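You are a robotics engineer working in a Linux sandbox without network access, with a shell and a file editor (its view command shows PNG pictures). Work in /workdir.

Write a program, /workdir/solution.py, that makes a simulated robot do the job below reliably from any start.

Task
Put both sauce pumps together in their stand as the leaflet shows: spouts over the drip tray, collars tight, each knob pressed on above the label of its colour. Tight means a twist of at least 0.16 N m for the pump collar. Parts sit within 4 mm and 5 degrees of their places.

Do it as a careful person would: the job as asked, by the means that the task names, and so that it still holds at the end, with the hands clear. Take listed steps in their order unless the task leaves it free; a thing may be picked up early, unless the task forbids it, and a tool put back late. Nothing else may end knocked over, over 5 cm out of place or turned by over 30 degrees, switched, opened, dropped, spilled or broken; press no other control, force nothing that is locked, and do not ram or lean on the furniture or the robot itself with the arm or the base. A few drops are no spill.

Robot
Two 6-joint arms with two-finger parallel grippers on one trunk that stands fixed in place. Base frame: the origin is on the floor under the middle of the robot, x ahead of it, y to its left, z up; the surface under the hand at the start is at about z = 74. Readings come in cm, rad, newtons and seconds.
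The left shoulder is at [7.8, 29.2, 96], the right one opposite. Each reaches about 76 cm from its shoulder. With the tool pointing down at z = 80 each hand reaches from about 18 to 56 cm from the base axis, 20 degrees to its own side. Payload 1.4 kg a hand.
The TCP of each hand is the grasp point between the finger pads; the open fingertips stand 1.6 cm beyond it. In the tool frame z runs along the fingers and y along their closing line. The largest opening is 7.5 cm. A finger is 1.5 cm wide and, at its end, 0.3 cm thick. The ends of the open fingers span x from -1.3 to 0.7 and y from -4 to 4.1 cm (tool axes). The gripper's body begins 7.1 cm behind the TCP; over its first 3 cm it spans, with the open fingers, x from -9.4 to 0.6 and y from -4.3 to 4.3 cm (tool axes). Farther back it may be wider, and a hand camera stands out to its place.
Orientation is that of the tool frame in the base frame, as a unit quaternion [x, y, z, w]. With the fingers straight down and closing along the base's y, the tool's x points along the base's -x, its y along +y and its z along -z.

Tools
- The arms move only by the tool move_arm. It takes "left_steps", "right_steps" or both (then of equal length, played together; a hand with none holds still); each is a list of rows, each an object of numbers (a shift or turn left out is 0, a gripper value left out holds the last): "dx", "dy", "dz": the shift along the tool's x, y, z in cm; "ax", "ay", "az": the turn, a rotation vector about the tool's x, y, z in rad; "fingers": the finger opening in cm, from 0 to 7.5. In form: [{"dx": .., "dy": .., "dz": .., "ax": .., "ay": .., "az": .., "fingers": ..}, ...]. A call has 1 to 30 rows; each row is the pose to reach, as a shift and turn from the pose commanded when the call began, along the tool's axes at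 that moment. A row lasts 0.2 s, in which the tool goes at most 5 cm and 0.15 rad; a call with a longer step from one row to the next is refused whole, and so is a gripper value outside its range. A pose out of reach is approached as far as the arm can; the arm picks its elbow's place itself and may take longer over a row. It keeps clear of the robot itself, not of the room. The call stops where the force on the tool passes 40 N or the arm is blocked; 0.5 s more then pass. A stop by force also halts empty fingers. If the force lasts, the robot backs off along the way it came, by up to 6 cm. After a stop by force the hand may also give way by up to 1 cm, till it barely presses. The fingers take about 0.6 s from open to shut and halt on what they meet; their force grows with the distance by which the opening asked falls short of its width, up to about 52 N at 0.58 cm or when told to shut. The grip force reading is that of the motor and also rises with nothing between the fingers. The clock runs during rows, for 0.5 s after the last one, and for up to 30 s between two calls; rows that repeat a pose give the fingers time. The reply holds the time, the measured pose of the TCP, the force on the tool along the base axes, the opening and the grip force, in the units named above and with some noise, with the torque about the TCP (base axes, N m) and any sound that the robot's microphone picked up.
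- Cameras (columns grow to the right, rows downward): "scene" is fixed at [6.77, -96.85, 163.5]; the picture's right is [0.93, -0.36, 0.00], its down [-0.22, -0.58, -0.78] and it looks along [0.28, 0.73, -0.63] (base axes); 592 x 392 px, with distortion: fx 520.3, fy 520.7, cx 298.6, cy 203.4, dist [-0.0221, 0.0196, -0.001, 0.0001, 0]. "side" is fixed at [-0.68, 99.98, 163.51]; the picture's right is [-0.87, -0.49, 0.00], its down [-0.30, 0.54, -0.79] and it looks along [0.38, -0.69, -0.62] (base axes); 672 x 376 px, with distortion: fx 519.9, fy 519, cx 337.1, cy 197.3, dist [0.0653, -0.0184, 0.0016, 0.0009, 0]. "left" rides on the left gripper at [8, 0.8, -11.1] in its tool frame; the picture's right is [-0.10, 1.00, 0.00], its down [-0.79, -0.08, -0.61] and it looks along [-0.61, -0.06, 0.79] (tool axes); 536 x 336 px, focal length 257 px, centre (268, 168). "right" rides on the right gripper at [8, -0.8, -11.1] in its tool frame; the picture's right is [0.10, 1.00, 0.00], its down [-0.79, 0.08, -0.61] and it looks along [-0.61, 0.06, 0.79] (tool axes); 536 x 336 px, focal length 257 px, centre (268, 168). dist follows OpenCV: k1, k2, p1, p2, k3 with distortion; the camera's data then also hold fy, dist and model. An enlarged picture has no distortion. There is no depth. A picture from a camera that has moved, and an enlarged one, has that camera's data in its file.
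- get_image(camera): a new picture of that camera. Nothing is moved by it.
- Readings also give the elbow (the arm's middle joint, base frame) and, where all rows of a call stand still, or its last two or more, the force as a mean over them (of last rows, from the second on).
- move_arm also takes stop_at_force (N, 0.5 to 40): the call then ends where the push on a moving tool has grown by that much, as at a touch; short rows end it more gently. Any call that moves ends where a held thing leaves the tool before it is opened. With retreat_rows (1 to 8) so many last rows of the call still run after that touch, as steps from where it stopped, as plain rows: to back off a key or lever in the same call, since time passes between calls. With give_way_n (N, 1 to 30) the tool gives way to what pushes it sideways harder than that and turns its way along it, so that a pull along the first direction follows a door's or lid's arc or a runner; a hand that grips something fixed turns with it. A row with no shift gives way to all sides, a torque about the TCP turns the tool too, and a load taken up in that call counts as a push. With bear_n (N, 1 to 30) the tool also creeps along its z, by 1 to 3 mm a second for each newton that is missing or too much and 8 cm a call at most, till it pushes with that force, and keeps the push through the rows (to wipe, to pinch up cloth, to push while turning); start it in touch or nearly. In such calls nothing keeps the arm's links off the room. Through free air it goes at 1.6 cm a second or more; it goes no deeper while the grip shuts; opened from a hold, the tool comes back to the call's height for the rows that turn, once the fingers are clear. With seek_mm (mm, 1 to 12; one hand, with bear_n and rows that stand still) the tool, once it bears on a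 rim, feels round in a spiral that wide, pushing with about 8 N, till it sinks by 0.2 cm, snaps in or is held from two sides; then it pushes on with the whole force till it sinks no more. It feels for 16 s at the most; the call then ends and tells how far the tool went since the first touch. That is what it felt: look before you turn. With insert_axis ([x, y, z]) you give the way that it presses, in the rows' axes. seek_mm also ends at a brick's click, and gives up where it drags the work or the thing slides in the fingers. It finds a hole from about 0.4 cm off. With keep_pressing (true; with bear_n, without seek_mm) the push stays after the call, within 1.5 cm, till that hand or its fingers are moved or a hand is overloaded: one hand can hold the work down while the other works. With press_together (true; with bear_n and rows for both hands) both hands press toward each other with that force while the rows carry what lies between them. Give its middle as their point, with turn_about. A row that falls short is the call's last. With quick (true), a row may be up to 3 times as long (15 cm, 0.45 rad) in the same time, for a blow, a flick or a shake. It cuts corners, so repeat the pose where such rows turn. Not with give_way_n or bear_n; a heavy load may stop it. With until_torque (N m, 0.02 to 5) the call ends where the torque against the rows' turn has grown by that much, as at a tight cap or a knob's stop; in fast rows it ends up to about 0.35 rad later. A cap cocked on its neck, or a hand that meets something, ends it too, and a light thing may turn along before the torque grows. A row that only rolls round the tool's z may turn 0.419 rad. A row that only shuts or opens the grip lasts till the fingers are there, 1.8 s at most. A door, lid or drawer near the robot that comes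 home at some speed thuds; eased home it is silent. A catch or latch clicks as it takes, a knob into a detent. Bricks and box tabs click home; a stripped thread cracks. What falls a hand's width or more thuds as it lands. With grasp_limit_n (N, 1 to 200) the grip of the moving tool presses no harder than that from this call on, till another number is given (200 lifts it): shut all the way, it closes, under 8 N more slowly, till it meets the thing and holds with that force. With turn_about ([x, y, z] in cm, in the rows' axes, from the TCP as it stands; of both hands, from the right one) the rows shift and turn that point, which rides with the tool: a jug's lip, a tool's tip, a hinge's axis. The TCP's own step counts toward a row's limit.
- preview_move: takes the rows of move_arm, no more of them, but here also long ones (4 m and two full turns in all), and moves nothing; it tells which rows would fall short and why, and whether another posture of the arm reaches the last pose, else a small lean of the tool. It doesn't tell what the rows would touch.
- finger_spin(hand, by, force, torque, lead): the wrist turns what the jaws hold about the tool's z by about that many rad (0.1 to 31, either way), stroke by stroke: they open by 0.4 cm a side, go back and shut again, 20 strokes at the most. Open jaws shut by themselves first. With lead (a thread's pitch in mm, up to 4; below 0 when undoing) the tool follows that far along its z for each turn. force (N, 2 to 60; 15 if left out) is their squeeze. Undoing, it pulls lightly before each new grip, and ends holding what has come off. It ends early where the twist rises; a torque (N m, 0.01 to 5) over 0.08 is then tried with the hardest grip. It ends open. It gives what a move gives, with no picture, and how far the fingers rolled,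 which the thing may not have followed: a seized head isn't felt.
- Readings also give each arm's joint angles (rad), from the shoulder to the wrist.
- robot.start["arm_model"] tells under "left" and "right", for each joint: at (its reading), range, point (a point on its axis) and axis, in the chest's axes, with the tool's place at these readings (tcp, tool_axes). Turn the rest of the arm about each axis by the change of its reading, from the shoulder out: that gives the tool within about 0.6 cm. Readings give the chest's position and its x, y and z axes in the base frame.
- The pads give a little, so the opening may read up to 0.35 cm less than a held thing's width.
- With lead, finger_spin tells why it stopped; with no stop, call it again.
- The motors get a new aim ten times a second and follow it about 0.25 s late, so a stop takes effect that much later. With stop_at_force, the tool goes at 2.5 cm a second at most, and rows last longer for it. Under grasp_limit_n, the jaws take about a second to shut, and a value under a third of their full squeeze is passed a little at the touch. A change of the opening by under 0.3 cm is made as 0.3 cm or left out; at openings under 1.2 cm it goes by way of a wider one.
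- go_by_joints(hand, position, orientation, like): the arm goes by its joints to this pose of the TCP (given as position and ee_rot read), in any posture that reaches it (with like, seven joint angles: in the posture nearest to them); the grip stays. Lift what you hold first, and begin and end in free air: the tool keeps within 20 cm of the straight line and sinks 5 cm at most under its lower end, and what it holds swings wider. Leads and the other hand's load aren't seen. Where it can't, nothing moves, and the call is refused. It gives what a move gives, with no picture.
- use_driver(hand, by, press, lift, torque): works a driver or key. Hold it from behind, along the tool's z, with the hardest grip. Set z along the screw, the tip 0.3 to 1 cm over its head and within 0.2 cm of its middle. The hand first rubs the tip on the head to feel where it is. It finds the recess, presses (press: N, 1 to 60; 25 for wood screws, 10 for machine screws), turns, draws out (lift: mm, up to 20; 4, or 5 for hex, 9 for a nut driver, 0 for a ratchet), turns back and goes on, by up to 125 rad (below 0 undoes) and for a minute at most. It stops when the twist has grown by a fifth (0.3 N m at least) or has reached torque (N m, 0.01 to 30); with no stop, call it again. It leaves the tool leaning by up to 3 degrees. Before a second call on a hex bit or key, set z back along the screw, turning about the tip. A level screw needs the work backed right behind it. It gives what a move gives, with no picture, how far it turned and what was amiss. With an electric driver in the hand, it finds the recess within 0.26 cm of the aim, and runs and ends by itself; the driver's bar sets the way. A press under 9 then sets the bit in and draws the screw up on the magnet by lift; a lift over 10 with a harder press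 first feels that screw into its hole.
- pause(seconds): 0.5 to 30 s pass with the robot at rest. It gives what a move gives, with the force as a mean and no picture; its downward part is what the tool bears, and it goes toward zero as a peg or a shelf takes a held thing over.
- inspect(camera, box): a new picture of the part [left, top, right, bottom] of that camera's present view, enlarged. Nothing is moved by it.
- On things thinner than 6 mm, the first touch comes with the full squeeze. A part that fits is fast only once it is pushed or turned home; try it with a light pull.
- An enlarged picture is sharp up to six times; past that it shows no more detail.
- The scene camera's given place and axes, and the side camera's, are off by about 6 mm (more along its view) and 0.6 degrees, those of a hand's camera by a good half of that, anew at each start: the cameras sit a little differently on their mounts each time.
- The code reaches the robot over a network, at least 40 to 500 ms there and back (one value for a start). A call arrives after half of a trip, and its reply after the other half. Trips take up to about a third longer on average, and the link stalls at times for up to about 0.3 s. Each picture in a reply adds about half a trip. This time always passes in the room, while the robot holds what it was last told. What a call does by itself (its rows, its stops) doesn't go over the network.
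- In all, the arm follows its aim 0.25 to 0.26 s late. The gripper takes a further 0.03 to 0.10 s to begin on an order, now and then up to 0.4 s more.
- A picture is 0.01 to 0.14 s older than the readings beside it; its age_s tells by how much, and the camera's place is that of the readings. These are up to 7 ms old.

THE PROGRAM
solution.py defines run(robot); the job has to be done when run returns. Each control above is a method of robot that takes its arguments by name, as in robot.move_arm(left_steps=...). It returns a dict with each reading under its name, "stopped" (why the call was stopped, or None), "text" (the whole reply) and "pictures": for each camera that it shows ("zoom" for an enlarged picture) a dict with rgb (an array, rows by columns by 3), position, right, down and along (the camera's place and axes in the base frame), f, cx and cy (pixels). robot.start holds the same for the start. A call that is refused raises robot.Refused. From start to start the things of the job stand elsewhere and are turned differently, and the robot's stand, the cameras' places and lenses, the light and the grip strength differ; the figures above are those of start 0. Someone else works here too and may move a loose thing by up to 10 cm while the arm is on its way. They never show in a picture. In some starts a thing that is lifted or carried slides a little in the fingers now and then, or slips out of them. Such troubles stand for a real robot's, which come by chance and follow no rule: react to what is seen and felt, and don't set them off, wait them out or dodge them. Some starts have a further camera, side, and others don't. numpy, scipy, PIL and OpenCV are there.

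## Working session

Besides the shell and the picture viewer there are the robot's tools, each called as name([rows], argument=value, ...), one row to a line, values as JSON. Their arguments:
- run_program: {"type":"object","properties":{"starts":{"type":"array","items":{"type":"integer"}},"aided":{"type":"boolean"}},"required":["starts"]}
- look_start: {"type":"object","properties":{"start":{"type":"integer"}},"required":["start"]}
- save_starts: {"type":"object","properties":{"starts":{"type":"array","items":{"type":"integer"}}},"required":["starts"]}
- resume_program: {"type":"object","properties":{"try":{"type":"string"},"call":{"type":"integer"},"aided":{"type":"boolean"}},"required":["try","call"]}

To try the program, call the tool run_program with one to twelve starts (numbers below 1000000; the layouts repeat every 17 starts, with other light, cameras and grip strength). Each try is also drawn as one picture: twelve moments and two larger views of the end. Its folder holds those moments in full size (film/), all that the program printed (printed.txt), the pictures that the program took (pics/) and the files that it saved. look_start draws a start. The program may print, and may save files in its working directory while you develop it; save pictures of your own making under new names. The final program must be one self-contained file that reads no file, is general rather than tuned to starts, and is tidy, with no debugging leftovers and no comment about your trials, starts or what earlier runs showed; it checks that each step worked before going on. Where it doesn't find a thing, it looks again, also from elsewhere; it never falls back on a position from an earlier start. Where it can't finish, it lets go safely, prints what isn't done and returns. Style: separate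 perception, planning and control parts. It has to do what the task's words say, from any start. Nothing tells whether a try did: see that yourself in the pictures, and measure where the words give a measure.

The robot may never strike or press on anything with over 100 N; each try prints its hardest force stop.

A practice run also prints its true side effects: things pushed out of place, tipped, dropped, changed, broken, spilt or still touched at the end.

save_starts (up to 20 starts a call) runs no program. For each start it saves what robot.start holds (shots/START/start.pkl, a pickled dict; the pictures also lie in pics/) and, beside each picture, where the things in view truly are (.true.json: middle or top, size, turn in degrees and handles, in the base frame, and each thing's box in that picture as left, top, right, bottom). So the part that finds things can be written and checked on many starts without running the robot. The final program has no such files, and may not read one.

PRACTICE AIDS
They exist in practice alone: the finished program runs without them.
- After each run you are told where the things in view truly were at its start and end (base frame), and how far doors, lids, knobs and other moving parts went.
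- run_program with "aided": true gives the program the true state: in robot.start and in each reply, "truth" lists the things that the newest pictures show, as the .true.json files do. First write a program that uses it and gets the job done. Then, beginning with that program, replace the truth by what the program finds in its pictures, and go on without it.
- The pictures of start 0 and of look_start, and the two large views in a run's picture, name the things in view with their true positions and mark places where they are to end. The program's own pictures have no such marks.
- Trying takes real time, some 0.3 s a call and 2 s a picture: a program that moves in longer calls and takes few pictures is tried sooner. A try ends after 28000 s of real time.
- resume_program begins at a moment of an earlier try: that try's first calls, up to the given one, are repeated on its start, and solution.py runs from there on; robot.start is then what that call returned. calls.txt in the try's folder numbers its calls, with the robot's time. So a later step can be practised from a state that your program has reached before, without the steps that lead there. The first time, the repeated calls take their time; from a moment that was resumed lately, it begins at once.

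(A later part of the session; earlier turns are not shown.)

```bash
cd /workdir; sed -n 331,570p src/h_planning.py; cat src/i_control.py
```

```text
            places = target.options(hand, hold, pitch)
            i, j = (picks.argmin(), places.argmin()) if SHAPES[kind].period == 0 else [(picks + places).argmin()] * 2
            if picks[i] + places[j] + extra < best.cost:
                best = Transfer(picks[i] + places[j] + extra, hand, grasps[i], source.swing, grasps[j], target.socket)
    return best


def best_chain(hands, source, stops, targets, failed, enough):
    """The cheapest way to the targets, directly or, if that costs more than enough, by one of the stops()."""
    route = [best_transfer(hands, source, targets, failed)]
    cost = route[0].cost
    if cost > enough:
        firsts = [(best_transfer(hands, source, [stop], failed), stop) for stop in stops()]
        for first, stop in sorted(firsts, key=lambda pair: pair[0].cost):
            if first.cost + 2.5 < cost:
                last = best_transfer(hands, stop, targets)
                if first.cost + last.cost + 0.5 < cost:
                    route, cost = [first, last], first.cost + last.cost + 0.5
    return route if math.isfinite(cost) else []


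def best_rescue(hands, thing, relief, crowded, stops, failed):
    """The transfer, if any, that takes a lying rod somewhere along its length, even aslant, to one of the stops.

    The relief is without the rod, and crowded is with it.
    """
    points, best = thing.shape.surface(0.6), Transfer(math.inf)
    has_room = lambda station: relief.headroom(apply(station.T, points), 0).min() > -0.3
    for hold, way in itertools.product(ROD_HOLDS.get(thing.kind, ()), (1, -1)):
        for source in itertools.takewhile(has_room, (Swung(thing, crowded, hold, way * a) for a in np.radians([3, 15, 27, 39, 50]))):
            best = min(best, best_transfer(hands, source, stops, failed), key=lambda transfer: transfer.cost)
    return [best] * math.isfinite(best.cost)


def best_route(world, thing, sockets, without=(), failed=()):
    """The transfers that bring the thing to one of the sockets, or a fallen one upright; empty if there are none."""
    hands, relief = list(world.hands.values()), Relief(world, [thing, *without])
    source = Station(thing.kind, thing.T, relief)
    if source.fallen:
        stops = [spot for rest in FALLEN.get(thing.kind, ())[:1] for spot in table_spots(thing, relief, 6, rest)]
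        return (best_chain(hands, source, lambda: stops, table_spots(thing, relief, 12), failed, 9.0)
                or best_rescue(hands, thing, relief, Relief(world, without), stops, failed))
    return best_chain(hands, source, lambda: table_spots(thing, relief), [socket.station(relief) for socket in sockets], failed, 5.5)


def finished_pumps(stand):
    """The bodies that will hinder the hands once the pumps are put together, and the tray on its way in."""
    ledge = sockets_for("tray", 0, stand)[0]
    bodies = [Body(SHAPES["tray"], shifted(ledge.seat(), 1.5 * ledge.standoff))]
    for side in HANDS.values():
        parts = {"stand": stand}
        for kind in ("jar", "lid", "barrel", "plunger"):
            parts[kind] = Body(SHAPES[kind], sockets_for(kind, side, parts[SUPPORTS[kind]])[0].seat())
        bodies += [parts["jar"], parts["lid"], parts["plunger"]]
    return bodies


def gets_shut_in(world, thing):
    """Whether the finished pumps would leave little room to take a thing from where it stands."""
    stand, loose = world.of_kind("stand")[0], world.of_kind(*SUPPORTS)
    now, later = (Station(thing.kind, thing.T, Relief(world, loose, extra)).least_cost(world.hands.values())
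                  for extra in ((), finished_pumps(stand)))
    return later > 3 and (later > now + 0.5 or math.isinf(now) and gap(thing.T, stand.T)[0] < 20)


def way_aside(world, thing, without=(), failed=()):
    """The transfers that bring the thing to some free place on the table; empty if there are none."""
    source = Station(thing.kind, thing.T, Relief(world, [thing, *without]))
    if source.fallen:
        return best_route(world, thing, [], without, failed)
    spots = table_spots(thing, Relief(world, extra=finished_pumps(world.of_kind("stand")[0])))
    return best_chain(list(world.hands.values()), source, list, spots, failed, math.inf)


class Pull:
    """The shut fingers hook into a thing's hole with the pose tool (in its frame) and draw it along the table by shift."""

    HOLES = {"lid": ((NECK_X, 0, NECK_TOP), 1.35), "collar": ((0, 0, 2.77), 0.58)}
    SHUT = Hold((0, 0), 0, 0, 0.0)

    def __init__(self, hand, tool, shift):
        self.hand, self.tool, self.shift = hand, tool, shift


def hooked(thing, R):
    """The pose with this rotation at which the shut fingers rest in the thing's hole, and how deep."""
    (middle, radius), tips = Pull.HOLES[thing.kind], fingertips().surface(0.1) @ R.T
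    options = []
    for ahead in np.linspace(-0.3, 0.5, 5):
        shift = ahead * unit(R[:, 2] * [1, 1, 0]) - R @ (-0.22, 0, 1.6) * [1, 1, 0]
        lowest = tips[np.linalg.norm((tips + shift)[:, :2], axis=1) > radius - 0.05, 2].min()
        options.append((lowest - tips[:, 2].min(), pose(apply(thing.T, middle) + shift - lowest * UP, R)))
    return max(options, key=lambda option: option[0])


def useful_shifts(world, thing, relief):
    """Ways to slide a thing over what it stands on to where it can be grasped, the best first, with their costs."""
    points, found = apply(thing.T, thing.shape.surface(0.6)), []
    is_free = lambda shift, length: (relief.headroom(points + shift, min(3, int(length / 1.3))).min() > -0.25
                                     and relief.table[relief.cells(points + shift)].all())
    for angle in np.radians(np.arange(0, 360, 20)):
        way = np.array([math.cos(angle), math.sin(angle), 0])
        for length in itertools.takewhile(lambda length: is_free(length * way, length), range(1, 17)):
            if length in (1, 2, 4, 7, 10, 13, 16):
                cost = Station(thing.kind, shifted(thing.T, length * way), relief).least_cost(world.hands.values())
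                found += [(cost + 0.05 * length + 1 / length, length * way)] * math.isfinite(cost)
                if cost < LEAST_COST + 0.3:
                    break
    return sorted(found, key=lambda option: option[0])


def best_pull(world, thing, without=()):
    """The best way to draw a thing out from where no hand can grasp it, or None."""
    hands, relief, best = world.hands.values(), Relief(world, [thing, *without]), (math.inf, None)
    if thing.kind not in Pull.HOLES or tilt_of(thing.T) > 0.05 or Station(thing.kind, thing.T, relief).least_cost(hands) < 4:
        return None
    shifts, both_ways = useful_shifts(world, thing, relief)[:6], lambda *sizes: {way * size for size in sizes for way in (1, -1)}
    poses = itertools.product(hands, both_ways(0, 0.25, 0.5, 0.7), PITCHES[7:19], both_ways(0, 0.25, 0.5, 1, 1.5))
    for hand, turn, pitch, roll in poses if shifts else ():
        away, cloud = thing.position - hand.kinematics.base, hand_cloud(0.0, hand.side)
        depth, T = hooked(thing, tool_rotation(math.atan2(away[1], away[0]) + turn, pitch) @ rot((0, 0, roll)))
        cost = grasp_cost(hand, relief, T, Pull.SHUT, 3) - 5 * min(depth, 0.9) if depth > 0.35 else math.inf
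        if cost < best[0] and thing.shape.distance(apply(inverse(thing.T) @ T, cloud[cloud[:, 2] < -1.5])).min() > 0.25:
            for there, shift in shifts:
                total = cost + there + max(grasp_cost(hand, relief, shifted(T, s * shift), Pull.SHUT, 3) for s in (0.2, 0.4, 0.7, 1))
                best = min(best, (total, Pull(hand, inverse(thing.T) @ T, shift)), key=lambda option: option[0])
    return best[1]


def stands_under(thing, socket):
    """Whether the thing is in the way of one that is let down into the socket."""
    seated = apply(socket.seat(), SHAPES[socket.kind].surface(1.0))
    apart = thing.points()[:, None] - np.vstack([seated + shift for shift in socket.way_in()])
    return bool(np.any((np.hypot(apart[..., 0], apart[..., 1]) < 1.3) & (apart[..., 2] > -0.5)))


def best_sweep(world, collar, home):
    """The hand, its pitch and the headings between which it can best turn the collar, down to the position home."""
    station, best = Station("collar", flat_pose(*home), Relief(world, [collar]), 3), (-math.inf, None)
    hold = HOLDS["collar"][0]
    for hand in world.hands.values():
        for pitch in PITCHES:
            costs = sorted((wrap(g.heading), c) for g, c in zip(grasps_for("collar", hold, pitch), station.options(hand, hold, pitch)))
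            first = None
            for heading, cost in costs:
                first = None if cost > 5 else heading if first is None else first
                if first is not None and heading > first + 0.3:
                    low = max(first, heading - 1.6)
                    merit = heading - low - 0.5 * pitch - 0.1 * abs(heading + low)
                    above = shifted(station.T @ Grasp(hold, (heading + low) / 2, pitch).tool, 7 * UP)
                    if merit > best[0] and ease(hand, hand.rough_joints(above)) > 0.04:
                        best = merit, (hand, pitch, heading, low)
    return best[1]


# ---------------------------------------------------------------- planning: paths


def joint_line(a, b, step=0.05):
    return [a + s * (b - a) for s in np.linspace(0, 1, 2 + int(np.abs(b - a).max() / step))[1:]]


def straight_path(hand, start, end, step=1.0):
    """Joint readings that take the hand along a straight line, or None."""
    distance, angle = gap(start, end)
    path = [hand.joints_for(blend(start, end, s)) for s in np.linspace(0, 1, 2 + int(max(distance, 25 * angle) / step))[1:]]
    return None if any(hand.kinematics.margin(q) < 0.005 for q in path) else path


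class PathFinder:
    """Finds a way for a hand, and what it holds, that goes up, across and down and is clear of everything.

    The fingers go across at the narrower of their present and their new opening.
    """

    def __init__(self, world, hand, held=None, fingers=None):
        self.hand, self.held, self.relief = hand, held, Relief(world)
        openings = [hand.opening, hand.opening if fingers is None else fingers]
        load = [] if held is None else [apply(held.value, held.shape.surface(1.2))]
        self.before, self.after, self.narrow = (np.vstack([hand_shape(round(opening), hand.side).surface(1.6), *load])
                                                for opening in (*openings, min(openings)))
        self.others = np.vstack([arm_spheres(other, other.q) for other in world.hands.values() if other is not hand])
        self.least_apart = min(11.5, self.apart(hand.q) - 1)

    def apart(self, q):
        return np.linalg.norm(arm_spheres(self.hand, q)[:, None] - self.others, axis=2).min()

    def heights(self, q, level, cloud):
        """How high the arm and the cloud (tool frame) are over the table, and over the things on it."""
        points = np.vstack([apply(self.hand.pose_at(q), cloud), arm_cloud(self.hand, q)])
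        return np.array([points[:, 2].min() - TABLE, self.relief.headroom(points, level).min()])

    def free(self, q, level, cloud, over=1.5):
        return self.heights(q, level, cloud).min() > over and self.apart(q) > self.least_apart

    def ladder(self, T, cloud):
        """Postures from T straight up and, where the arm's reach ends, back towards its shoulder."""
        hand = self.hand
        rungs, back = [hand.joints_for(T)], unit((hand.kinematics.base - T[:3, 3]) * [1, 1, 0])
        for step in [2 * UP] * 15 + [1.5 * (UP + back)] * 6:
            q = hand.joints_for(shifted(T, step))
            if hand.kinematics.margin(q) > 0.02 and len(rungs) < 16 and (step[2] == 2 or self.free(q, 0, cloud, 0.3)):
                rungs, T = rungs + [q], shifted(T, step)
        return rungs

    def exits(self, rungs, level, cloud):
        return [rungs[:k + 1] for k, q in enumerate(rungs) if self.free(q, level, cloud) and self.free(q, level, self.narrow)]

    def low_line(self, a, b, level):
        """From a to b over gentle slopes, no higher than what is passed makes necessary."""
        line = [a, *joint_line(a, b, 0.03)]
        poses = np.array([self.hand.pose_at(q) for q in line])
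        least = poses[:, 2, 3] + [([5.0, 2.3] - self.heights(q, level, self.narrow)).max() for q in line]
        least[[0, -1]] = poses[[0, -1], 2, 3]
        along = np.cumsum([0] + [max(math.dist(S[:2, 3], T[:2, 3]), 10 * gap(S, T)[1]) for S, T in zip(poses, poses[1:])])
        heights = (least - 1.2 * (np.hypot(along[:, None] - along, 3) - 3)).max(1)
        return [self.hand.joints_for(shifted(T, (z - T[2, 3]) * UP)) for T, z in zip(poses, heights)] + [b]

    def crossings(self, ups, downs, level):
        """Ever higher ways from an exit to an entry; a load is kept low, so that it would not fall far."""
        if self.held is not None:
            yield ups[0], self.low_line(ups[0][-1], downs[0][-1], level), downs[0]
        for arch, k in itertools.product((0, 0.25, 0.5, 0.8), (0, 1, 2, 4, 6, 9, 15)):
            up, down = ups[min(k, len(ups) - 1)], downs[min(k, len(downs) - 1)]
            line = joint_line(up[-1], down[-1], 0.03)
            bow = arch * np.abs(np.sin(np.linspace(0, math.pi, len(line) + 1)[1:])) ** 0.7
            yield up, [q + b * np.array([0, -0.8, 0, 0.3, 0, 0]) for q, b in zip(line, bow)], down

    def legs_to(self, goal):
        """The postures on the way up, across and down to the goal, or None if there is no such way."""
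        hand, margin = self.hand, self.hand.kinematics.margin
        if margin(hand.joints_for(goal)) < 0.005 or hand.joints_for(hand.T) is None:
            return None
        here, there = self.ladder(hand.T, self.before), self.ladder(goal, self.after)
        for level in (4, 3, 2, 1):
            ups, downs = self.exits(here, level, self.before), self.exits(there, level, self.after)
            for up, across, down in self.crossings(ups, downs, level) if ups and downs else ():
                if all(margin(q) > 0.004 and self.free(q, level, self.narrow) for q in across):
                    return up[1:], across, down[-2::-1]
        return None
from h_planning import *  # build:drop

# ---------------------------------------------------------------- control


class Trouble(Exception):
    """A step did not work as planned."""


class Arm:
    """Drives one soft arm so that its hand gets to true poses.

    The command is the wanted joint readings, plus a learnt bias against sag, plus the offset that makes the
    joints' springs give a wanted force. A small tremor keeps the joints from sticking.
    """

    STIFFNESS = np.array([80.0, 80.0, 80.0, 10.0, 10.0, 10.0])
    TREMOR = np.array([9, 21, -19, 21, 12, 12]) / 1000
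    SLACK = np.array([1.2, 4.5, 1.5, 1.5, 1.2, 1.2]) / 1000
    MOST_BIAS = np.array([8, 20, 20, 40, 25, 12]) / 1000

    def __init__(self, world, hand):
        self.world, self.hand, self.kinematics = world, hand, hand.kinematics
        self.command, self.bias, self.lead = hand.q.copy(), np.zeros(6), np.zeros(6)
        self.reply = world.robot.start

    def send(self, commands, fingers=None, **options):
        """Play these joint commands, a row each, with one opening or one for each. Returns whether all rows ran."""
        openings = np.broadcast_to(fingers, len(commands))
        for first in range(0, len(commands), 30):
            rows, start = [], inverse(self.kinematics.forward(self.command))
            for q, opening in zip(commands[first:first + 30], openings[first:]):
                step = start @ self.kinematics.forward(q)
                rows.append(dict(zip(("dx", "dy", "dz", "ax", "ay", "az"), map(float, [*step[:3, 3], *rotvec(step)]))))
                if opening is not None:
                    rows[-1]["fingers"] = float(opening)
            self.call(self.world.robot.move_arm, **{self.hand.name + "_steps": rows}, **options)
            if self.reply["stopped"] or any("out of reach" in key for key in self.reply):
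                self.stay()
                return False
            self.command = q
        return True

    def call(self, control, **arguments):
        try:
            self.reply = control(**arguments)
        except self.world.robot.Refused as refusal:
            raise Trouble(f"a move was refused ({refusal})") from refusal
        self.world.read(self.reply)

    def stay(self):
        """After a move that ended early, make the command agree with where the arm is."""
        self.command, T = self.hand.q.copy(), self.hand.nominal
        if not self.reply["stopped"]:
            self.call(self.world.robot.go_by_joints, hand=self.hand.name, position=T[:3, 3].tolist(),
                      orientation=Rotation.from_matrix(T[:3, :3]).as_quat().tolist(),
                      like=list(self.reply[self.hand.name + "_joint angles"]))

    def go(self, commands, fingers=None):
        if not self.send(commands, fingers):
            raise Trouble("the arm was stopped on its way")

    def paced(self, path, speed):
        """Commands along a joint path at up to speed (cm a row), easing in and out."""
        path = np.vstack([self.command, path])
        poses = [self.kinematics.forward(q) for q in path]
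        lengths = np.array([max(d, 30 * a, 1e-6) for d, a in map(gap, poses, poses[1:])])
        along = np.concatenate([[0], np.cumsum(lengths)])
        s = np.linspace(0, 1, 2 + int(1.25 * along[-1] / speed))[1:]
        s = s - 0.25 * np.sin(2 * math.pi * s) / (2 * math.pi)
        return np.column_stack([np.interp(s * along[-1], along, column) for column in path.T])

    def offset_for(self, q, wrench, at):
        """The command offset with which the hand exerts wrench (N, N m) at the point at."""
        points, axes, _ = self.kinematics.joints_in_space(q)
        return (cross(axes, at - points) @ wrench[:3] / 100 + axes @ wrench[3:]) / self.STIFFNESS

    def shiver(self, commands, strength=1.0):
        """The commands with the tremor laid over them; it dies away at the last one."""
        sizes = np.concatenate([[0.5], np.full(len(commands) - 1, 0.9), np.linspace(1, 0.3, 7), [0]])
        commands = np.vstack([commands] + [commands[-1]] * 8)
        return commands + (sizes * (-1.0) ** np.arange(len(sizes))[::-1])[:, None] * strength * self.TREMOR

    def error(self, goal, point):
        """How far a point (tool frame) is from where goal would have it, and the turn that is missing."""
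        T = self.hand.T
        return apply(goal, point) - apply(T, point), rotvec(goal[:3, :3] @ T[:3, :3].T)

    def joints_for(self, goal):
        q = self.hand.joints_for(goal)
        if self.kinematics.margin(q) < 0:
            raise Trouble("a pose is out of reach")
        return q

    def travel(self, goal, held=None, fingers=None):
        legs = PathFinder(self.world, self.hand, held, fingers).legs_to(goal)
        if legs is None:
            raise Trouble("there is no free way for the hand")
        path = np.array([self.hand.q, *itertools.chain(*legs)]) + self.bias
        self.lean_towards(path[-1] - path[max(-4, -len(path))])
        commands = self.paced(path[1:], 2.5 if held else 3.5)
        opens = fingers is not None and fingers > self.hand.opening
        top = np.linalg.norm(commands - path[len(legs[0]) + opens * len(legs[1])], axis=1).argmin()
        self.go(commands, [None] * top + [fingers] * (len(commands) - top))

    def lean_towards(self, change):
        self.lead = np.where(np.abs(change) > 0.0016, self.SLACK * np.sign(change), self.lead)

    def glide(self, goal, speed=0.5, tremor=1.0, wrench=None, at=None):
        """Go straight to the goal, slowly; with a wrench, exert it there on the point at."""
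        path = straight_path(self.hand, self.hand.T, goal)
        if path is None:
            raise Trouble("a pose is out of reach")
        self.lean_towards(path[-1] - self.hand.q)
        offset = 0 if wrench is None else self.offset_for(path[-1], np.array(wrench, float), at)
        commands = self.paced(np.array(path) + self.bias + self.lead + offset, speed)
        self.go(self.shiver(commands, tremor) if np.any(tremor) else commands)

    def bear(self, goal, newtons, at):
        self.glide(goal, 0.3, wrench=(0, 0, -newtons, 0, 0, 0), at=at)

    def follow(self, poses):
        """Go briskly through these poses."""
        self.go(self.paced(np.array([self.joints_for(T) for T in poses]) + self.bias, 3.0))

    def sweep(self, poses, force):
        """Go through these poses, a row each, while the pads exert this force."""
        path = np.array([self.joints_for(T) for T in poses])
        lead = self.SLACK * np.tanh(np.gradient(path, axis=0) / 0.003)
        offsets = [self.offset_for(q, np.append(force, (0, 0, 0)), apply(T, PAD)) for q, T in zip(path, poses)]
        self.lead = lead[-1]
        self.go(self.shiver(path + self.bias + lead + offsets)[[*range(len(path) - 1), -1]])

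    def push(self, at, newtons):
        """Press down on the point at and ease off again; returns whether something was heard to snap."""
        rest = self.hand.q + self.bias
        offset = self.offset_for(self.hand.q, np.array([0, 0, -newtons, 0, 0, 0]), at)
        share = np.concatenate([np.linspace(0.15, 1, 12), np.ones(4), np.linspace(1, 0, 9)])
        self.send(rest + share[:, None] * offset + 0.5 * (share > 0)[:, None] * np.outer((-1.0) ** np.arange(len(share)), self.TREMOR))
        return any(sound in str(self.reply.get("heard")) for sound in ("snap", "click"))

    def wrench(self, at):
        """The force and torque that the joints' springs exert on the point at."""
        springs = np.array([self.offset_for(self.hand.q, axis, at) for axis in np.eye(6)]).T
        usual, friction = np.diag(np.square([4, 4, 5, 0.15, 0.15, 1.0])), np.diag(np.square([2, 4, 3, 3, 2, 2]) / 1e6)
        stretch = self.command - self.bias - self.lead - self.hand.q
        return usual @ springs.T @ np.linalg.solve(springs @ usual @ springs.T + friction, stretch)

    def withdraw(self):
        """Stop pushing, open the fingers a little and lift them off whatever they are at."""
        hand = self.hand
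        if hand.T[2, 3] < TABLE + 19:
            self.send(self.paced([hand.q + self.bias], 1.0))
            self.set_fingers(min(OPEN, hand.opening + 1.5))
            path = straight_path(hand, hand.T, shifted(hand.T, 5 * UP))
            if path is not None:
                self.send(self.paced(np.array(path) + self.bias, 1.0))

    def learn(self, goal, gain=0.5):
        step = gain * np.clip(self.joints_for(goal) - self.hand.q, -0.015, 0.015)
        self.bias = np.clip(self.bias + step, -self.MOST_BIAS, self.MOST_BIAS)

    def settle(self, goal, point=(0, 0, 0), within=0.08, rounds=6):
        """Move on in free air until the point (tool frame) is near its place. Returns what is left."""
        for k in range(rounds + 1):
            shift, turn = self.error(goal, point)
            miss = max(np.linalg.norm(shift * [1, 1, 0.4]), 5 * np.linalg.norm(turn))
            self.trace(k, shift, turn, miss)  # build:drop
            if k > 1 and miss > 0.9:
                raise Trouble("something holds the hand back")
            if miss < within or k == rounds:
                return miss
            off = np.abs(self.joints_for(goal) - self.hand.q) / self.TREMOR
            self.glide(goal, tremor=np.clip(off / 0.12, 0.3, 1) if k else 1.0)
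            self.learn(goal)

    def trace(self, *what):  # build:drop
        pass  # build:drop

    def set_fingers(self, opening, limit=200.0):
        self.send([self.command] * 3, opening, grasp_limit_n=limit)
```

```bash
cd /workdir; cat src/a_geometry.py src/b_shapes.py src/c_parts.py
```

```text
import contextlib
import functools
import itertools
import math

import cv2
import numpy as np
from scipy.optimize import least_squares
from scipy.spatial.transform import Rotation


# ---------------------------------------------------------------- geometry (cm, rad)

UP = np.array([0.0, 0.0, 1.0])
NEXT, LAST = np.array([1, 2, 0]), np.array([2, 0, 1])


def unit(v):
    v = np.asarray(v, float)
    return v / np.maximum(np.linalg.norm(v, axis=-1, keepdims=True), 1e-12)


def cross(a, b):
    """As numpy's, but quicker on few vectors."""
    a, b = np.asarray(a), np.asarray(b)
    return a.take(NEXT, -1) * b.take(LAST, -1) - a.take(LAST, -1) * b.take(NEXT, -1)


def wrap(angle, period=2 * math.pi):
    return (angle + period / 2) % period - period / 2


def rot(vector):
    return cv2.Rodrigues(np.asarray(vector, float))[0]


def rotvec(matrix):
    return Rotation.from_matrix(matrix[:3, :3]).as_rotvec()


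def pose(position=(0, 0, 0), rotation=None):
    T = np.eye(4)
    T[:3, 3] = position
    if rotation is not None:
        T[:3, :3] = rotation
    return T


def flat_pose(x, y, z, yaw=0.0):
    return pose((x, y, z), rot((0, 0, yaw)))


def inverse(T):
    return pose(-T[:3, :3].T @ T[:3, 3], T[:3, :3].T)


def apply(T, points):
    return np.asarray(points, float) @ T[:3, :3].T + T[:3, 3]


def shifted(T, shift):
    return pose(T[:3, 3] + shift, T[:3, :3])


def yaw_of(T):
    return math.atan2(T[1, 0] - T[0, 1], T[0, 0] + T[1, 1])


def tilt_of(T):
    return math.acos(min(1.0, max(-1.0, T[2, 2])))


def blend(A, B, s):
    turn = rotvec(B[:3, :3] @ A[:3, :3].T)
    return pose(A[:3, 3] + s * (B[:3, 3] - A[:3, 3]), rot(s * turn) @ A[:3, :3])


def gap(A, B):
    """Distance and angle between two poses."""
    return (float(np.linalg.norm(A[:3, 3] - B[:3, 3])),
            float(np.linalg.norm(rotvec(A[:3, :3].T @ B[:3, :3]))))


def tool_rotation(heading, pitch):
    """Jaws level, fingers leaning from straight down by pitch towards heading."""
    c, s = math.cos(pitch), math.sin(pitch)
    return rot((0, 0, heading)) @ np.array([[-c, 0, s], [0, 1, 0], [-s, 0, -c]])


class Kinematics:
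    """Forward and inverse kinematics of one arm, from the robot's own arm model."""

    MOVING = [0, 1, 3, 4, 5, 6]

    def __init__(self, model, chest_position, chest_axes):
        chest = pose(chest_position, np.array(chest_axes, float).T)
        pick = lambda key: np.array(model[key], float)[self.MOVING]
        self.at, self.range = pick("at"), pick("range")
        self.points = apply(chest, pick("point"))
        self.axes = unit(pick("axis") @ chest[:3, :3].T)
        u, _, vt = np.linalg.svd(np.array(model["tool_axes"], float).T)
        self.tool = chest @ pose(model["tcp"], u @ vt)
        self.base = self.points[0]
        p, a = self.points, self.axes
        along = np.linalg.lstsq(np.stack([a[4], -a[5]], 1), p[5] - p[4], rcond=None)[0]
        self.wrist = p[4] + along[0] * a[4]
        self.wrist_in_tool = apply(inverse(self.tool), self.wrist)
        radial = cross(a[1], UP)
        self.heading = math.atan2(radial[1], radial[0])
        plane = lambda v: complex(v @ radial, v[2])
        self.shoulder = plane(p[1] - p[0])
        self.upper, self.fore = plane(p[2] - p[1]), plane(p[3] - p[2])
        self.stub, self.swing = plane(self.wrist - p[3]), plane(a[4])
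        self.stretched = self.at[2] - np.angle(self.upper / self.fore)

    def frames(self, q):
        """How each link has moved from the model's posture."""
        T, out = np.eye(4), []
        for point, axis, angle in zip(self.points, self.axes, np.asarray(q) - self.at):
            R = rot(axis * angle)
            T = T @ pose(point - R @ point, R)
            out.append(T)
        return out

    def forward(self, q):
        return self.frames(q)[-1] @ self.tool

    def joints_in_space(self, q):
        frames = self.frames(q)
        points = np.array([apply(F, p) for F, p in zip(frames, self.points)])
        axes = np.array([F[:3, :3] @ a for F, a in zip(frames, self.axes)])
        return points, axes, frames[-1] @ self.tool

    def jacobian(self, q):
        points, axes, T = self.joints_in_space(q)
        return np.vstack([cross(axes, T[:3, 3] - points).T, axes.T])

    def load(self, q):
        """The torque (N m) that the arm's own weight roughly puts on each joint."""
        p, axes, T = self.joints_in_space(q)
        centres = np.array([(p[1] + 3 * p[2]) / 4, (p[2] + 2 * p[3]) / 3, p[4], apply(T, (-4.4, 0, -11))])
        weights = np.array([10.0, 9.0, 4.0, 9.0]) * (np.arange(6)[:, None] <= np.array([1, 2, 3, 5]))
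        lever = weights @ centres - weights.sum(1)[:, None] * p
        return (lever[:, 0] * axes[:, 1] - lever[:, 1] * axes[:, 0]) / 100

    def inverse(self, T):
        """Joint angles (elbow up) for a tool pose, or None beyond the arm's length; ranges are not checked."""
        a = self.axes
        wrist = apply(T, self.wrist_in_tool) - self.base
        heading = math.atan2(wrist[1], wrist[0])
        R = rot((0, 0, self.heading - heading)) @ T[:3, :3] @ self.tool[:3, :3].T
        radial = cross(a[1], UP)
        roll_axis = R @ a[5]
        side = np.sign(cross(a[1], a[5]) @ a[4])
        swing = unit(cross(a[1], roll_axis)) * side
        lean = np.angle(complex(swing @ radial, swing[2]) / self.swing)
        goal = complex(math.hypot(wrist[0], wrist[1]), wrist[2]) - self.shoulder - self.stub * np.exp(1j * lean)
        l1, l2, d = abs(self.upper), abs(self.fore), abs(goal)
        if not abs(l1 - l2) < d < l1 + l2:
            return None
        upper = np.angle(goal) + math.acos((l1 * l1 + d * d - l2 * l2) / (2 * l1 * d))
        fore = np.angle(goal - l1 * np.exp(1j * upper))
        turns = -np.array([upper - np.angle(self.upper), fore - np.angle(self.fore), lean])
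        R = rot(-a[1] * turns[2]) @ R
        about = lambda axis, u, v: math.atan2(cross(u, v) @ axis, u @ v - (u @ axis) * (v @ axis))
        q5 = about(a[4], a[5], R @ a[5])
        q6 = about(a[5], a[4], rot(-a[4] * q5) @ R @ a[4])
        change = [(heading - self.heading) * np.sign(a[0, 2]), turns[0], turns[1] - turns[0],
                  turns[2] - turns[1], q5, q6]
        middle = self.range.mean(1)
        return middle + wrap(self.at + change - middle)

    def margin(self, q):
        """The smallest distance of a joint from the end of its range."""
        if q is None:
            return -1.0
        return float(np.minimum(q - self.range[:, 0], self.range[:, 1] - q).min())
from a_geometry import *  # build:drop

# ---------------------------------------------------------------- shapes of the things

FACETS = np.array([(math.cos(a), math.sin(a)) for a in np.arange(16) * math.pi / 8])


def disc(radius, x=0.0, y=0.0):
    """A cross-section is (x, y, half length, half width, corner radius)."""
    return np.array([x, y, radius, radius, radius])


def rect(x0, x1, y0, y1, corner=0.0):
    return np.array([(x0 + x1) / 2, (y0 + y1) / 2, (x1 - x0) / 2, (y1 - y0) / 2, corner])


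def centred(length, width, corner=0.0):
    return np.array([0.0, 0.0, length / 2, width / 2, corner])


def section_distance(section, xy):
    q = np.abs(xy - section[..., :2]) - section[..., 2:4] + section[..., 4:5]
    outside = np.maximum(q, 0)
    return np.hypot(outside[..., 0], outside[..., 1]) + np.minimum(q.max(-1), 0) - section[..., 4]


def section_lines(section, z):
    """The outline of a cross-section as runs of (points, tangents)."""
    x, y, a, b, r = section
    runs = []
    for k, (sx, sy) in enumerate(((1, 1), (-1, 1), (-1, -1), (1, -1))):
        corner = np.array([x + sx * (a - r), y + sy * (b - r), z])
        if r > 0.2:
            n = 10 if a - r < 0.01 else 3
            angle = (k + (np.arange(n) + 0.5) / n) * math.pi / 2
            out = np.stack([np.cos(angle), np.sin(angle), 0 * angle], 1)
            runs.append((corner + r * out, cross(UP, out)))
        out = np.array([-math.sin(k * math.pi / 2), math.cos(k * math.pi / 2), 0])
        along = cross(UP, out)
        length = 2 * ((b if k % 2 else a) - r)
        if length > 0.8:
            runs.append(straight_line(corner + r * out, corner + r * out + length * along))
    return runs


def section_ring(section, spacing):
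    """Points round a cross-section."""
    x, y, a, b, r = section
    angle = np.linspace(0, math.pi / 2, 2 + int(1.6 * r / spacing))
    along, across = np.arange(0, a - r, spacing), np.arange(0, b - r, spacing)
    quarter = np.vstack([np.column_stack([a - r + r * np.cos(angle), b - r + r * np.sin(angle)])[:None if r else 1],
                         np.column_stack([along, b + 0 * along]), np.column_stack([a + 0 * across, across])])
    return np.vstack([quarter * signs for signs in ((1, 1), (-1, 1), (-1, -1), (1, -1))]) + [x, y]


def straight_line(start, end):
    n = int(min(24, 4 + np.linalg.norm(end - start) / 0.47))
    s = (np.arange(n)[:, None] + 0.5) / n
    return start + s * (end - start), np.tile(unit(end - start), (n, 1))


class Solid:
    """The body between two cross-sections, with an optional straight hole.

    lines names the edges that show: b and t the lower and upper outline, B and T those of the hole,
    s the sides.
    """

    def __init__(self, low, z0, z1, high=None, hole=None, lines="bts", frame=None):
        self.low, self.high = low, low if high is None else high
        self.z0, self.z1, self.hole, self.lines = z0, z1, hole, lines
        self.frame = np.eye(4) if frame is None else frame
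        self.into = inverse(self.frame)
        support = lambda s: FACETS @ s[:2] + np.abs(FACETS) @ (s[2:4] - s[4]) + s[4]
        slope = (support(self.high) - support(self.low)) / (z1 - z0)
        self.normals = np.vstack([np.column_stack([FACETS, -slope]), [UP, -UP]])
        skin = 0.03 + 0.025 * self.low[4]
        self.offsets = np.concatenate([support(self.low) - slope * z0 - skin, [z1 - 0.02, -z0 - 0.02]])
        middle = (self.low[:2] + self.high[:2]) / 2
        self.middle = apply(self.frame, [*middle, (z0 + z1) / 2])
        reach = max(np.linalg.norm(np.abs(s[:2] - middle) + s[2:4]) for s in (self.low, self.high))
        self.radius = math.hypot(reach, (z1 - z0) / 2)

    def placed(self, runs):
        return [(apply(self.frame, p), t @ self.frame[:3, :3].T) for p, t in runs]

    def corners(self, section, z):
        return [np.array([section[0] + sx * (section[2] - section[4]), section[1] + sy * (section[3] - section[4]), z])
                for sx, sy in ((1, 1), (-1, 1), (-1, -1), (1, -1))]

    def creases(self):
        runs = []
        for flag, section, z in (("b", self.low, self.z0), ("t", self.high, self.z1),
                                 ("B", self.hole, self.z0), ("T", self.hole, self.z1)):
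            if flag in self.lines:
                runs += section_lines(section, z)
        if "s" in self.lines and self.low[4] == 0:
            runs += map(straight_line, self.corners(self.low, self.z0), self.corners(self.high, self.z1))
        return self.placed(runs)

    def limbs(self, eye):
        """Where the round sides turn away from the eye."""
        if "s" not in self.lines or self.low[4] == 0:
            return []
        eye = apply(self.into, eye)
        r0, r1 = self.low[4], self.high[4]
        at_eye = r0 + (r1 - r0) * (eye[2] - self.z0) / (self.z1 - self.z0)
        is_round = self.low[2] - r0 < 0.01
        runs = []
        for low, high in list(zip(self.corners(self.low, self.z0), self.corners(self.high, self.z1)))[:1 if is_round else 4]:
            toward = eye[:2] - low[:2]
            if abs(at_eye) >= 0.9 * np.linalg.norm(toward):
                continue
            for side in (-1, 1):
                angle = math.atan2(toward[1], toward[0]) + side * math.acos(at_eye / np.linalg.norm(toward))
                out = np.array([math.cos(angle), math.sin(angle), 0])
                if is_round or np.all(out[:2] * (low[:2] - self.low[:2]) >= 0):
                    runs.append(straight_line(low + r0 * out, high + r1 * out))
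        return self.placed(runs)

    def blocks(self, eye, points):
        """Which of the points this solid hides from the eye."""
        eye, rays = apply(self.into, eye), (points - eye) @ self.frame[:3, :3]
        room, speed = self.offsets - self.normals @ eye, rays @ self.normals.T
        t = room / np.where(np.abs(speed) < 1e-9, 1e-9, speed)
        enter = np.where(speed <= -1e-9, t, 0).max(1)
        leave = np.where(speed > -1e-9, t, 1).min(1)
        hit = np.maximum(enter, 0) < np.minimum(leave, 1)
        if self.hole is not None:
            inside = lambda s: section_distance(self.hole, eye[:2] + s[:, None] * rays[:, :2]) < 0.04
            hit &= ~(inside(np.maximum(enter, 0)) & inside(np.minimum(leave, 1)))
        return hit

    def distance(self, points):
        p = apply(self.into, points)
        s = np.clip((p[:, 2:] - self.z0) / (self.z1 - self.z0), 0, 1)
        flat = section_distance(self.low + s * (self.high - self.low), p[:, :2])
        if self.hole is not None:
            flat = np.maximum(flat, -section_distance(self.hole, p[:, :2]))
        tall = np.maximum(self.z0 - p[:, 2], p[:, 2] - self.z1)
        return np.hypot(np.maximum(flat, 0), np.maximum(tall, 0)) + np.minimum(np.maximum(flat, tall), 0)

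    def surface(self, spacing):
        """Points all over the outside."""
        layers = []
        for s in np.linspace(0, 1, 2 + int((self.z1 - self.z0) / spacing)):
            layers.append((section_ring(self.low + s * (self.high - self.low), spacing), self.z0 + s * (self.z1 - self.z0)))
        for section, z in ((self.low, self.z0), (self.high, self.z1)):
            axes = (np.arange(c - half + spacing / 2, c + half, spacing) for c, half in zip(section[:2], section[2:4]))
            face = np.stack(np.meshgrid(*axes), -1).reshape(-1, 2)
            face = face[section_distance(section, face) < 0]
            if self.hole is not None:
                face = np.vstack([face[section_distance(self.hole, face) > 0], section_ring(self.hole, spacing)])
            layers.append((face, z))
        return apply(self.frame, np.vstack([np.column_stack([xy, np.full(len(xy), z)]) for xy, z in layers]))


def rod(start, end, radius, lines="s"):
    start, end = np.array(start, float), np.array(end, float)
    axis = unit(end - start)
    turn = unit(cross(UP, axis) + [1e-9, 0, 0]) * math.acos(np.clip(axis[2], -1, 1))
    return Solid(disc(radius), 0, np.linalg.norm(end - start), lines=lines, frame=pose(start, rot(turn)))


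class Shape:
    """Solids in a thing's own frame: the origin in the middle of its foot, z up."""

    def __init__(self, solids, marks=(), period=2 * math.pi):
        self.solids, self.period, self.clouds = solids, period, {}
        self.creases = [run for solid in solids for run in solid.creases()] + list(marks)
        middles = np.array([s.middle for s in solids])
        self.middles, self.radii = middles, np.array([s.radius for s in solids])
        self.middle = (middles.max(0) + middles.min(0)) / 2
        self.radius = float((np.linalg.norm(middles - self.middle, axis=1) + self.radii).max())

    def outline(self, eye):
        """Points, tangents, run numbers and spacing of the edges, hidden ones included."""
        runs = self.creases + [run for solid in self.solids for run in solid.limbs(eye)]
        number = np.repeat(np.arange(len(runs)), [len(p) for p, _ in runs])
        points = np.vstack([p for p, _ in runs])
        first = np.searchsorted(number, np.arange(len(runs)))
        spacing = np.linalg.norm(points[first + 1] - points[first], axis=1)
        return points, np.vstack([t for _, t in runs]), number, spacing[number]

    def hides(self, eye, points):
        hidden = np.zeros(len(points), bool)
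        rays = unit(points - eye)
        toward = self.middles - eye
        near = (toward ** 2).sum(1) - (rays @ toward.T) ** 2 < self.radii ** 2
        for solid, candidates in zip(self.solids, near.T):
            index = np.flatnonzero(candidates & ~hidden)
            if len(index):
                hidden[index] = solid.blocks(eye, points[index])
        return hidden

    def distance(self, points):
        return np.min([solid.distance(points) for solid in self.solids], axis=0)

    def surface(self, spacing):
        if spacing not in self.clouds:
            self.clouds[spacing] = np.vstack([solid.surface(spacing) for solid in self.solids])
        return self.clouds[spacing]
from b_shapes import *  # build:drop

# ---------------------------------------------------------------- the pump set and the hand, as models

TABLE = 74.0
PLATFORM_FRONT, PLATFORM_TOP = 16.2, 85.5
BAY_Y, LEDGE_X, STAND_FLOOR, STAND_FRONT = 5.3, -9.02, 0.42, -6.15
STAND_PLAN = rect(-12.32, 6.15, -10.43, 10.43)
NECK_X, NECK_TOP = 1.2, 2.71
LABEL_Z = (3.0, 5.18)
RACK_HOLES, RACK_FLOOR = (-8.25, -2.75, 2.75, 8.25), 0.4


def polyline(*points):
    points = np.array(points, float)
    return [straight_line(a, b) for a, b in zip(points, points[1:])]


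def stand_shape():
    x, y, top, rim, low, high = -STAND_FRONT, 10.43, 5.58, 1.16, *LABEL_Z
    marks = section_lines(centred(2 * x, 2 * y), top)
    marks += polyline((-x, y, rim), (-12.32, y, rim), (-12.32, -y, rim), (-x, -y, rim))
    marks += polyline((-x, 9.75, rim), (-11.88, 9.75, rim), (-11.88, -9.75, rim), (-x, -9.75, rim))
    marks += polyline((-x, -9.75, STAND_FLOOR), (-x, 9.75, STAND_FLOOR))
    solids = [Solid(rect(-12.32, x, -y, y), 0, STAND_FLOOR, lines=""),
              Solid(rect(-12.32, -x, -y, y), STAND_FLOOR, rim, hole=rect(-11.88, -x, -9.75, 9.75), lines="")]
    for side in (1, -1):
        near, far = side * (BAY_Y - 4), side * (BAY_Y + 4)
        marks += polyline(*[(-x - 0.02, *p) for p in ((near, low), (far, low), (far, high), (near, high), (near, low))])
        marks += polyline((-x, side * y, rim), (-x, side * y, top)) + polyline((x, side * y, rim), (x, side * y, top))
        bay = rect(-5.67, 5.67, side * BAY_Y - 4.67, side * BAY_Y + 4.67)
        solids.append(Solid(rect(-x, x, *sorted((0, side * y))), STAND_FLOOR, top, hole=bay, lines="T"))
    return Shape(solids, marks)


def lid_shape():
    spout = [(-3.4, 0, 1.09), (-3.4, 0, 4.1), (-4.2, 0, 4.78), (-7.9, 0, 5.05), (-8.77, 0, 4.1), (-8.89, 0, 3.31)]
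    return Shape([Solid(centred(11.38, 9.38), 0.73, 1.09, hole=disc(1.35, NECK_X), lines="bt"),
                  Solid(centred(10.2, 8.2), 0, 0.73, hole=centred(9.6, 7.6), lines=""),
                  Solid(disc(1.77, NECK_X), 1.09, NECK_TOP, hole=disc(1.35, NECK_X), lines="btsT")]
                 + [rod(a, b, 0.49, "" if k % 2 else "s") for k, (a, b) in enumerate(zip(spout, spout[1:]))])


def tray_shape():
    ribs = [Solid(rect(-2.38, 2.38, 2.5 * k - 0.19, 2.5 * k + 0.19), 0.2, 1.48, lines="t") for k in range(-3, 4)]
    return Shape([Solid(centred(5.24, 18.92, 0.6), 0.2, 1.78, hole=centred(4.76, 18.44, 0.35), lines="btsT"),
                  Solid(centred(4.9, 18.6, 0.6), 0, 0.2, lines="")] + ribs, period=math.pi)


def rack_shape():
    cells = [Solid(rect(-2.39, 2.39, y - 2.75, y + 2.75), 0, 3.39, hole=disc(1.41 if k % 2 else 1.07, 0, y), lines="T")
             for k, y in enumerate(RACK_HOLES)]
    return Shape(cells, Solid(centred(4.78, 22), 0, 3.39).creases())


SHAPES = {
    "stand": stand_shape(),
    "rack": rack_shape(),
    "tray": tray_shape(),
    "lid": lid_shape(),
    "jar": Shape([Solid(centred(10.48, 8.52, 0.55), 0.2, 7.98, centred(11, 9, 0.76), centred(10.44, 8.44, 0.55), "btsT"),
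                  Solid(centred(10.2, 8.2, 0.55), 0, 0.3, lines="")], period=math.pi),
    "barrel": Shape([Solid(disc(1.0), 0, 0.4, disc(1.3), lines=""),
                     Solid(disc(1.3), 0.4, 8.78, hole=disc(0.97), lines="bs"),
                     Solid(disc(1.69), 8.78, 9.94, hole=disc(0.97), lines="bsT"),
                     Solid(disc(1.69), 9.94, 10.13, disc(1.61), disc(1.19), "tT")], period=0),
    "plunger": Shape([Solid(disc(0.94), 0, 3.41),
                      Solid(disc(0.51), 3.41, 13.28, lines="ts"),
                      Solid(disc(0.51), 13.28, 13.4, disc(0.38), lines="")], period=0),
    "collar": Shape([Solid(disc(2.3), 0.05, 2.33, hole=disc(1.85), lines="bs"),
                     Solid(disc(2.3), 2.33, 2.77, disc(2.1), disc(0.58), "btT")], period=0),
    "knob": Shape([Solid(disc(1.11), 0, 1.6, lines="bs"),
                   Solid(disc(1.9), 1.6, 2.61),
                   Solid(disc(1.9), 2.61, 3.01, disc(1.5), lines="ts")], period=0),
}


def on_side(low, high, middle):
    """The pose of a round thing that lies on two of its rims, each given by radius and height."""
    tilt = math.atan2(high[1] - low[1], high[0] - low[0])
    return pose((-middle * math.sin(tilt), 0, low[0] * math.sin(tilt) - low[1] * math.cos(tilt)), rot((0, tilt, 0)))


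def on_head(height):
    return pose(height * UP, rot((0, math.pi, 0)))


FALLEN = {"barrel": [on_side((1.3, 0.4), (1.69, 8.78), 5.0)],
          "plunger": [on_side((0.94, 3.41), (0.51, 13.28), 6.7)],
          "collar": [on_side((2.3, 0), (2.3, 2.33), 1.4), on_head(2.77)],
          "knob": [on_side((1.11, 0), (1.9, 1.6), 2.0), on_side((1.9, 1.6), (1.9, 2.61), 2.0), on_head(3.01)]}


def finger_solids(opening, grown=0.0):
    solids = []
    for side in (1, -1):
        across = lambda inner, outer: sorted((side * (opening / 2 + inner - grown), side * (opening / 2 + outer + grown)))
        tip, knee, root = rect(-0.9, 0.45, *across(0, 0.21)), rect(-3.07, 0.6, *across(0, 0.63)), rect(-6, 0.6, *across(0.25, 2.3))
        for section in (tip, knee, root):
            section[2] += grown
        solids += [Solid(knee, -1.43, 1.6 + grown, tip, lines=""), Solid(root, -5.3, -1.43, knee, lines=""),
                   Solid(rect(-9.4, 0.6 + grown, *across(0.25, 2.4)), -7.2, -5.3, root, lines="")]
    return solids


@functools.lru_cache(maxsize=None)
def fingertips():
    return Shape(finger_solids(0.0)[::3])


def finger_edges(opening):
    """The fingers' silhouette as their own camera sees it when they are wide open."""
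    marks = []
    for side in (1, -1):
        at = lambda x, y, z: (x, side * (opening / 2 + y), z)
        marks += polyline(at(0.45, 0.21, 1.5), at(0.6, 0.626, -1.435), at(0.6, 2.063, -4.77))
        marks += polyline(at(0.4, 0, 1.6), at(-0.906, 0, 1.6), at(-3.07, 0, -1.435), at(-5.9, 0.236, -4.77))
    return Shape([PALM], marks)


PALM = Solid(rect(-9.4, 0.7, -4.8, 4.8), -10.5, -7.0, lines="")
MOTOR = Solid(disc(3.8, -4.4), -19.5, -10.5, lines="")
LENS = np.array([8.0, 0.0, -11.1])


def hand_shape(opening, side, grown=0.0):
    """Fingers, body and camera in the tool frame; side is 1 for the left hand and -1 for the right."""
    lens = LENS + [0, 0.8 * side, 0]
    camera = [rod(lens + [1.4, 0, -1.8], lens + [-0.2, 0, 0.3], 1.5, ""), rod((-1, 0, -12.3), lens + [0, 0, -1], 0.6, "")]
    return Shape(finger_solids(opening, grown) + [PALM, MOTOR] + ([] if grown else camera))
```

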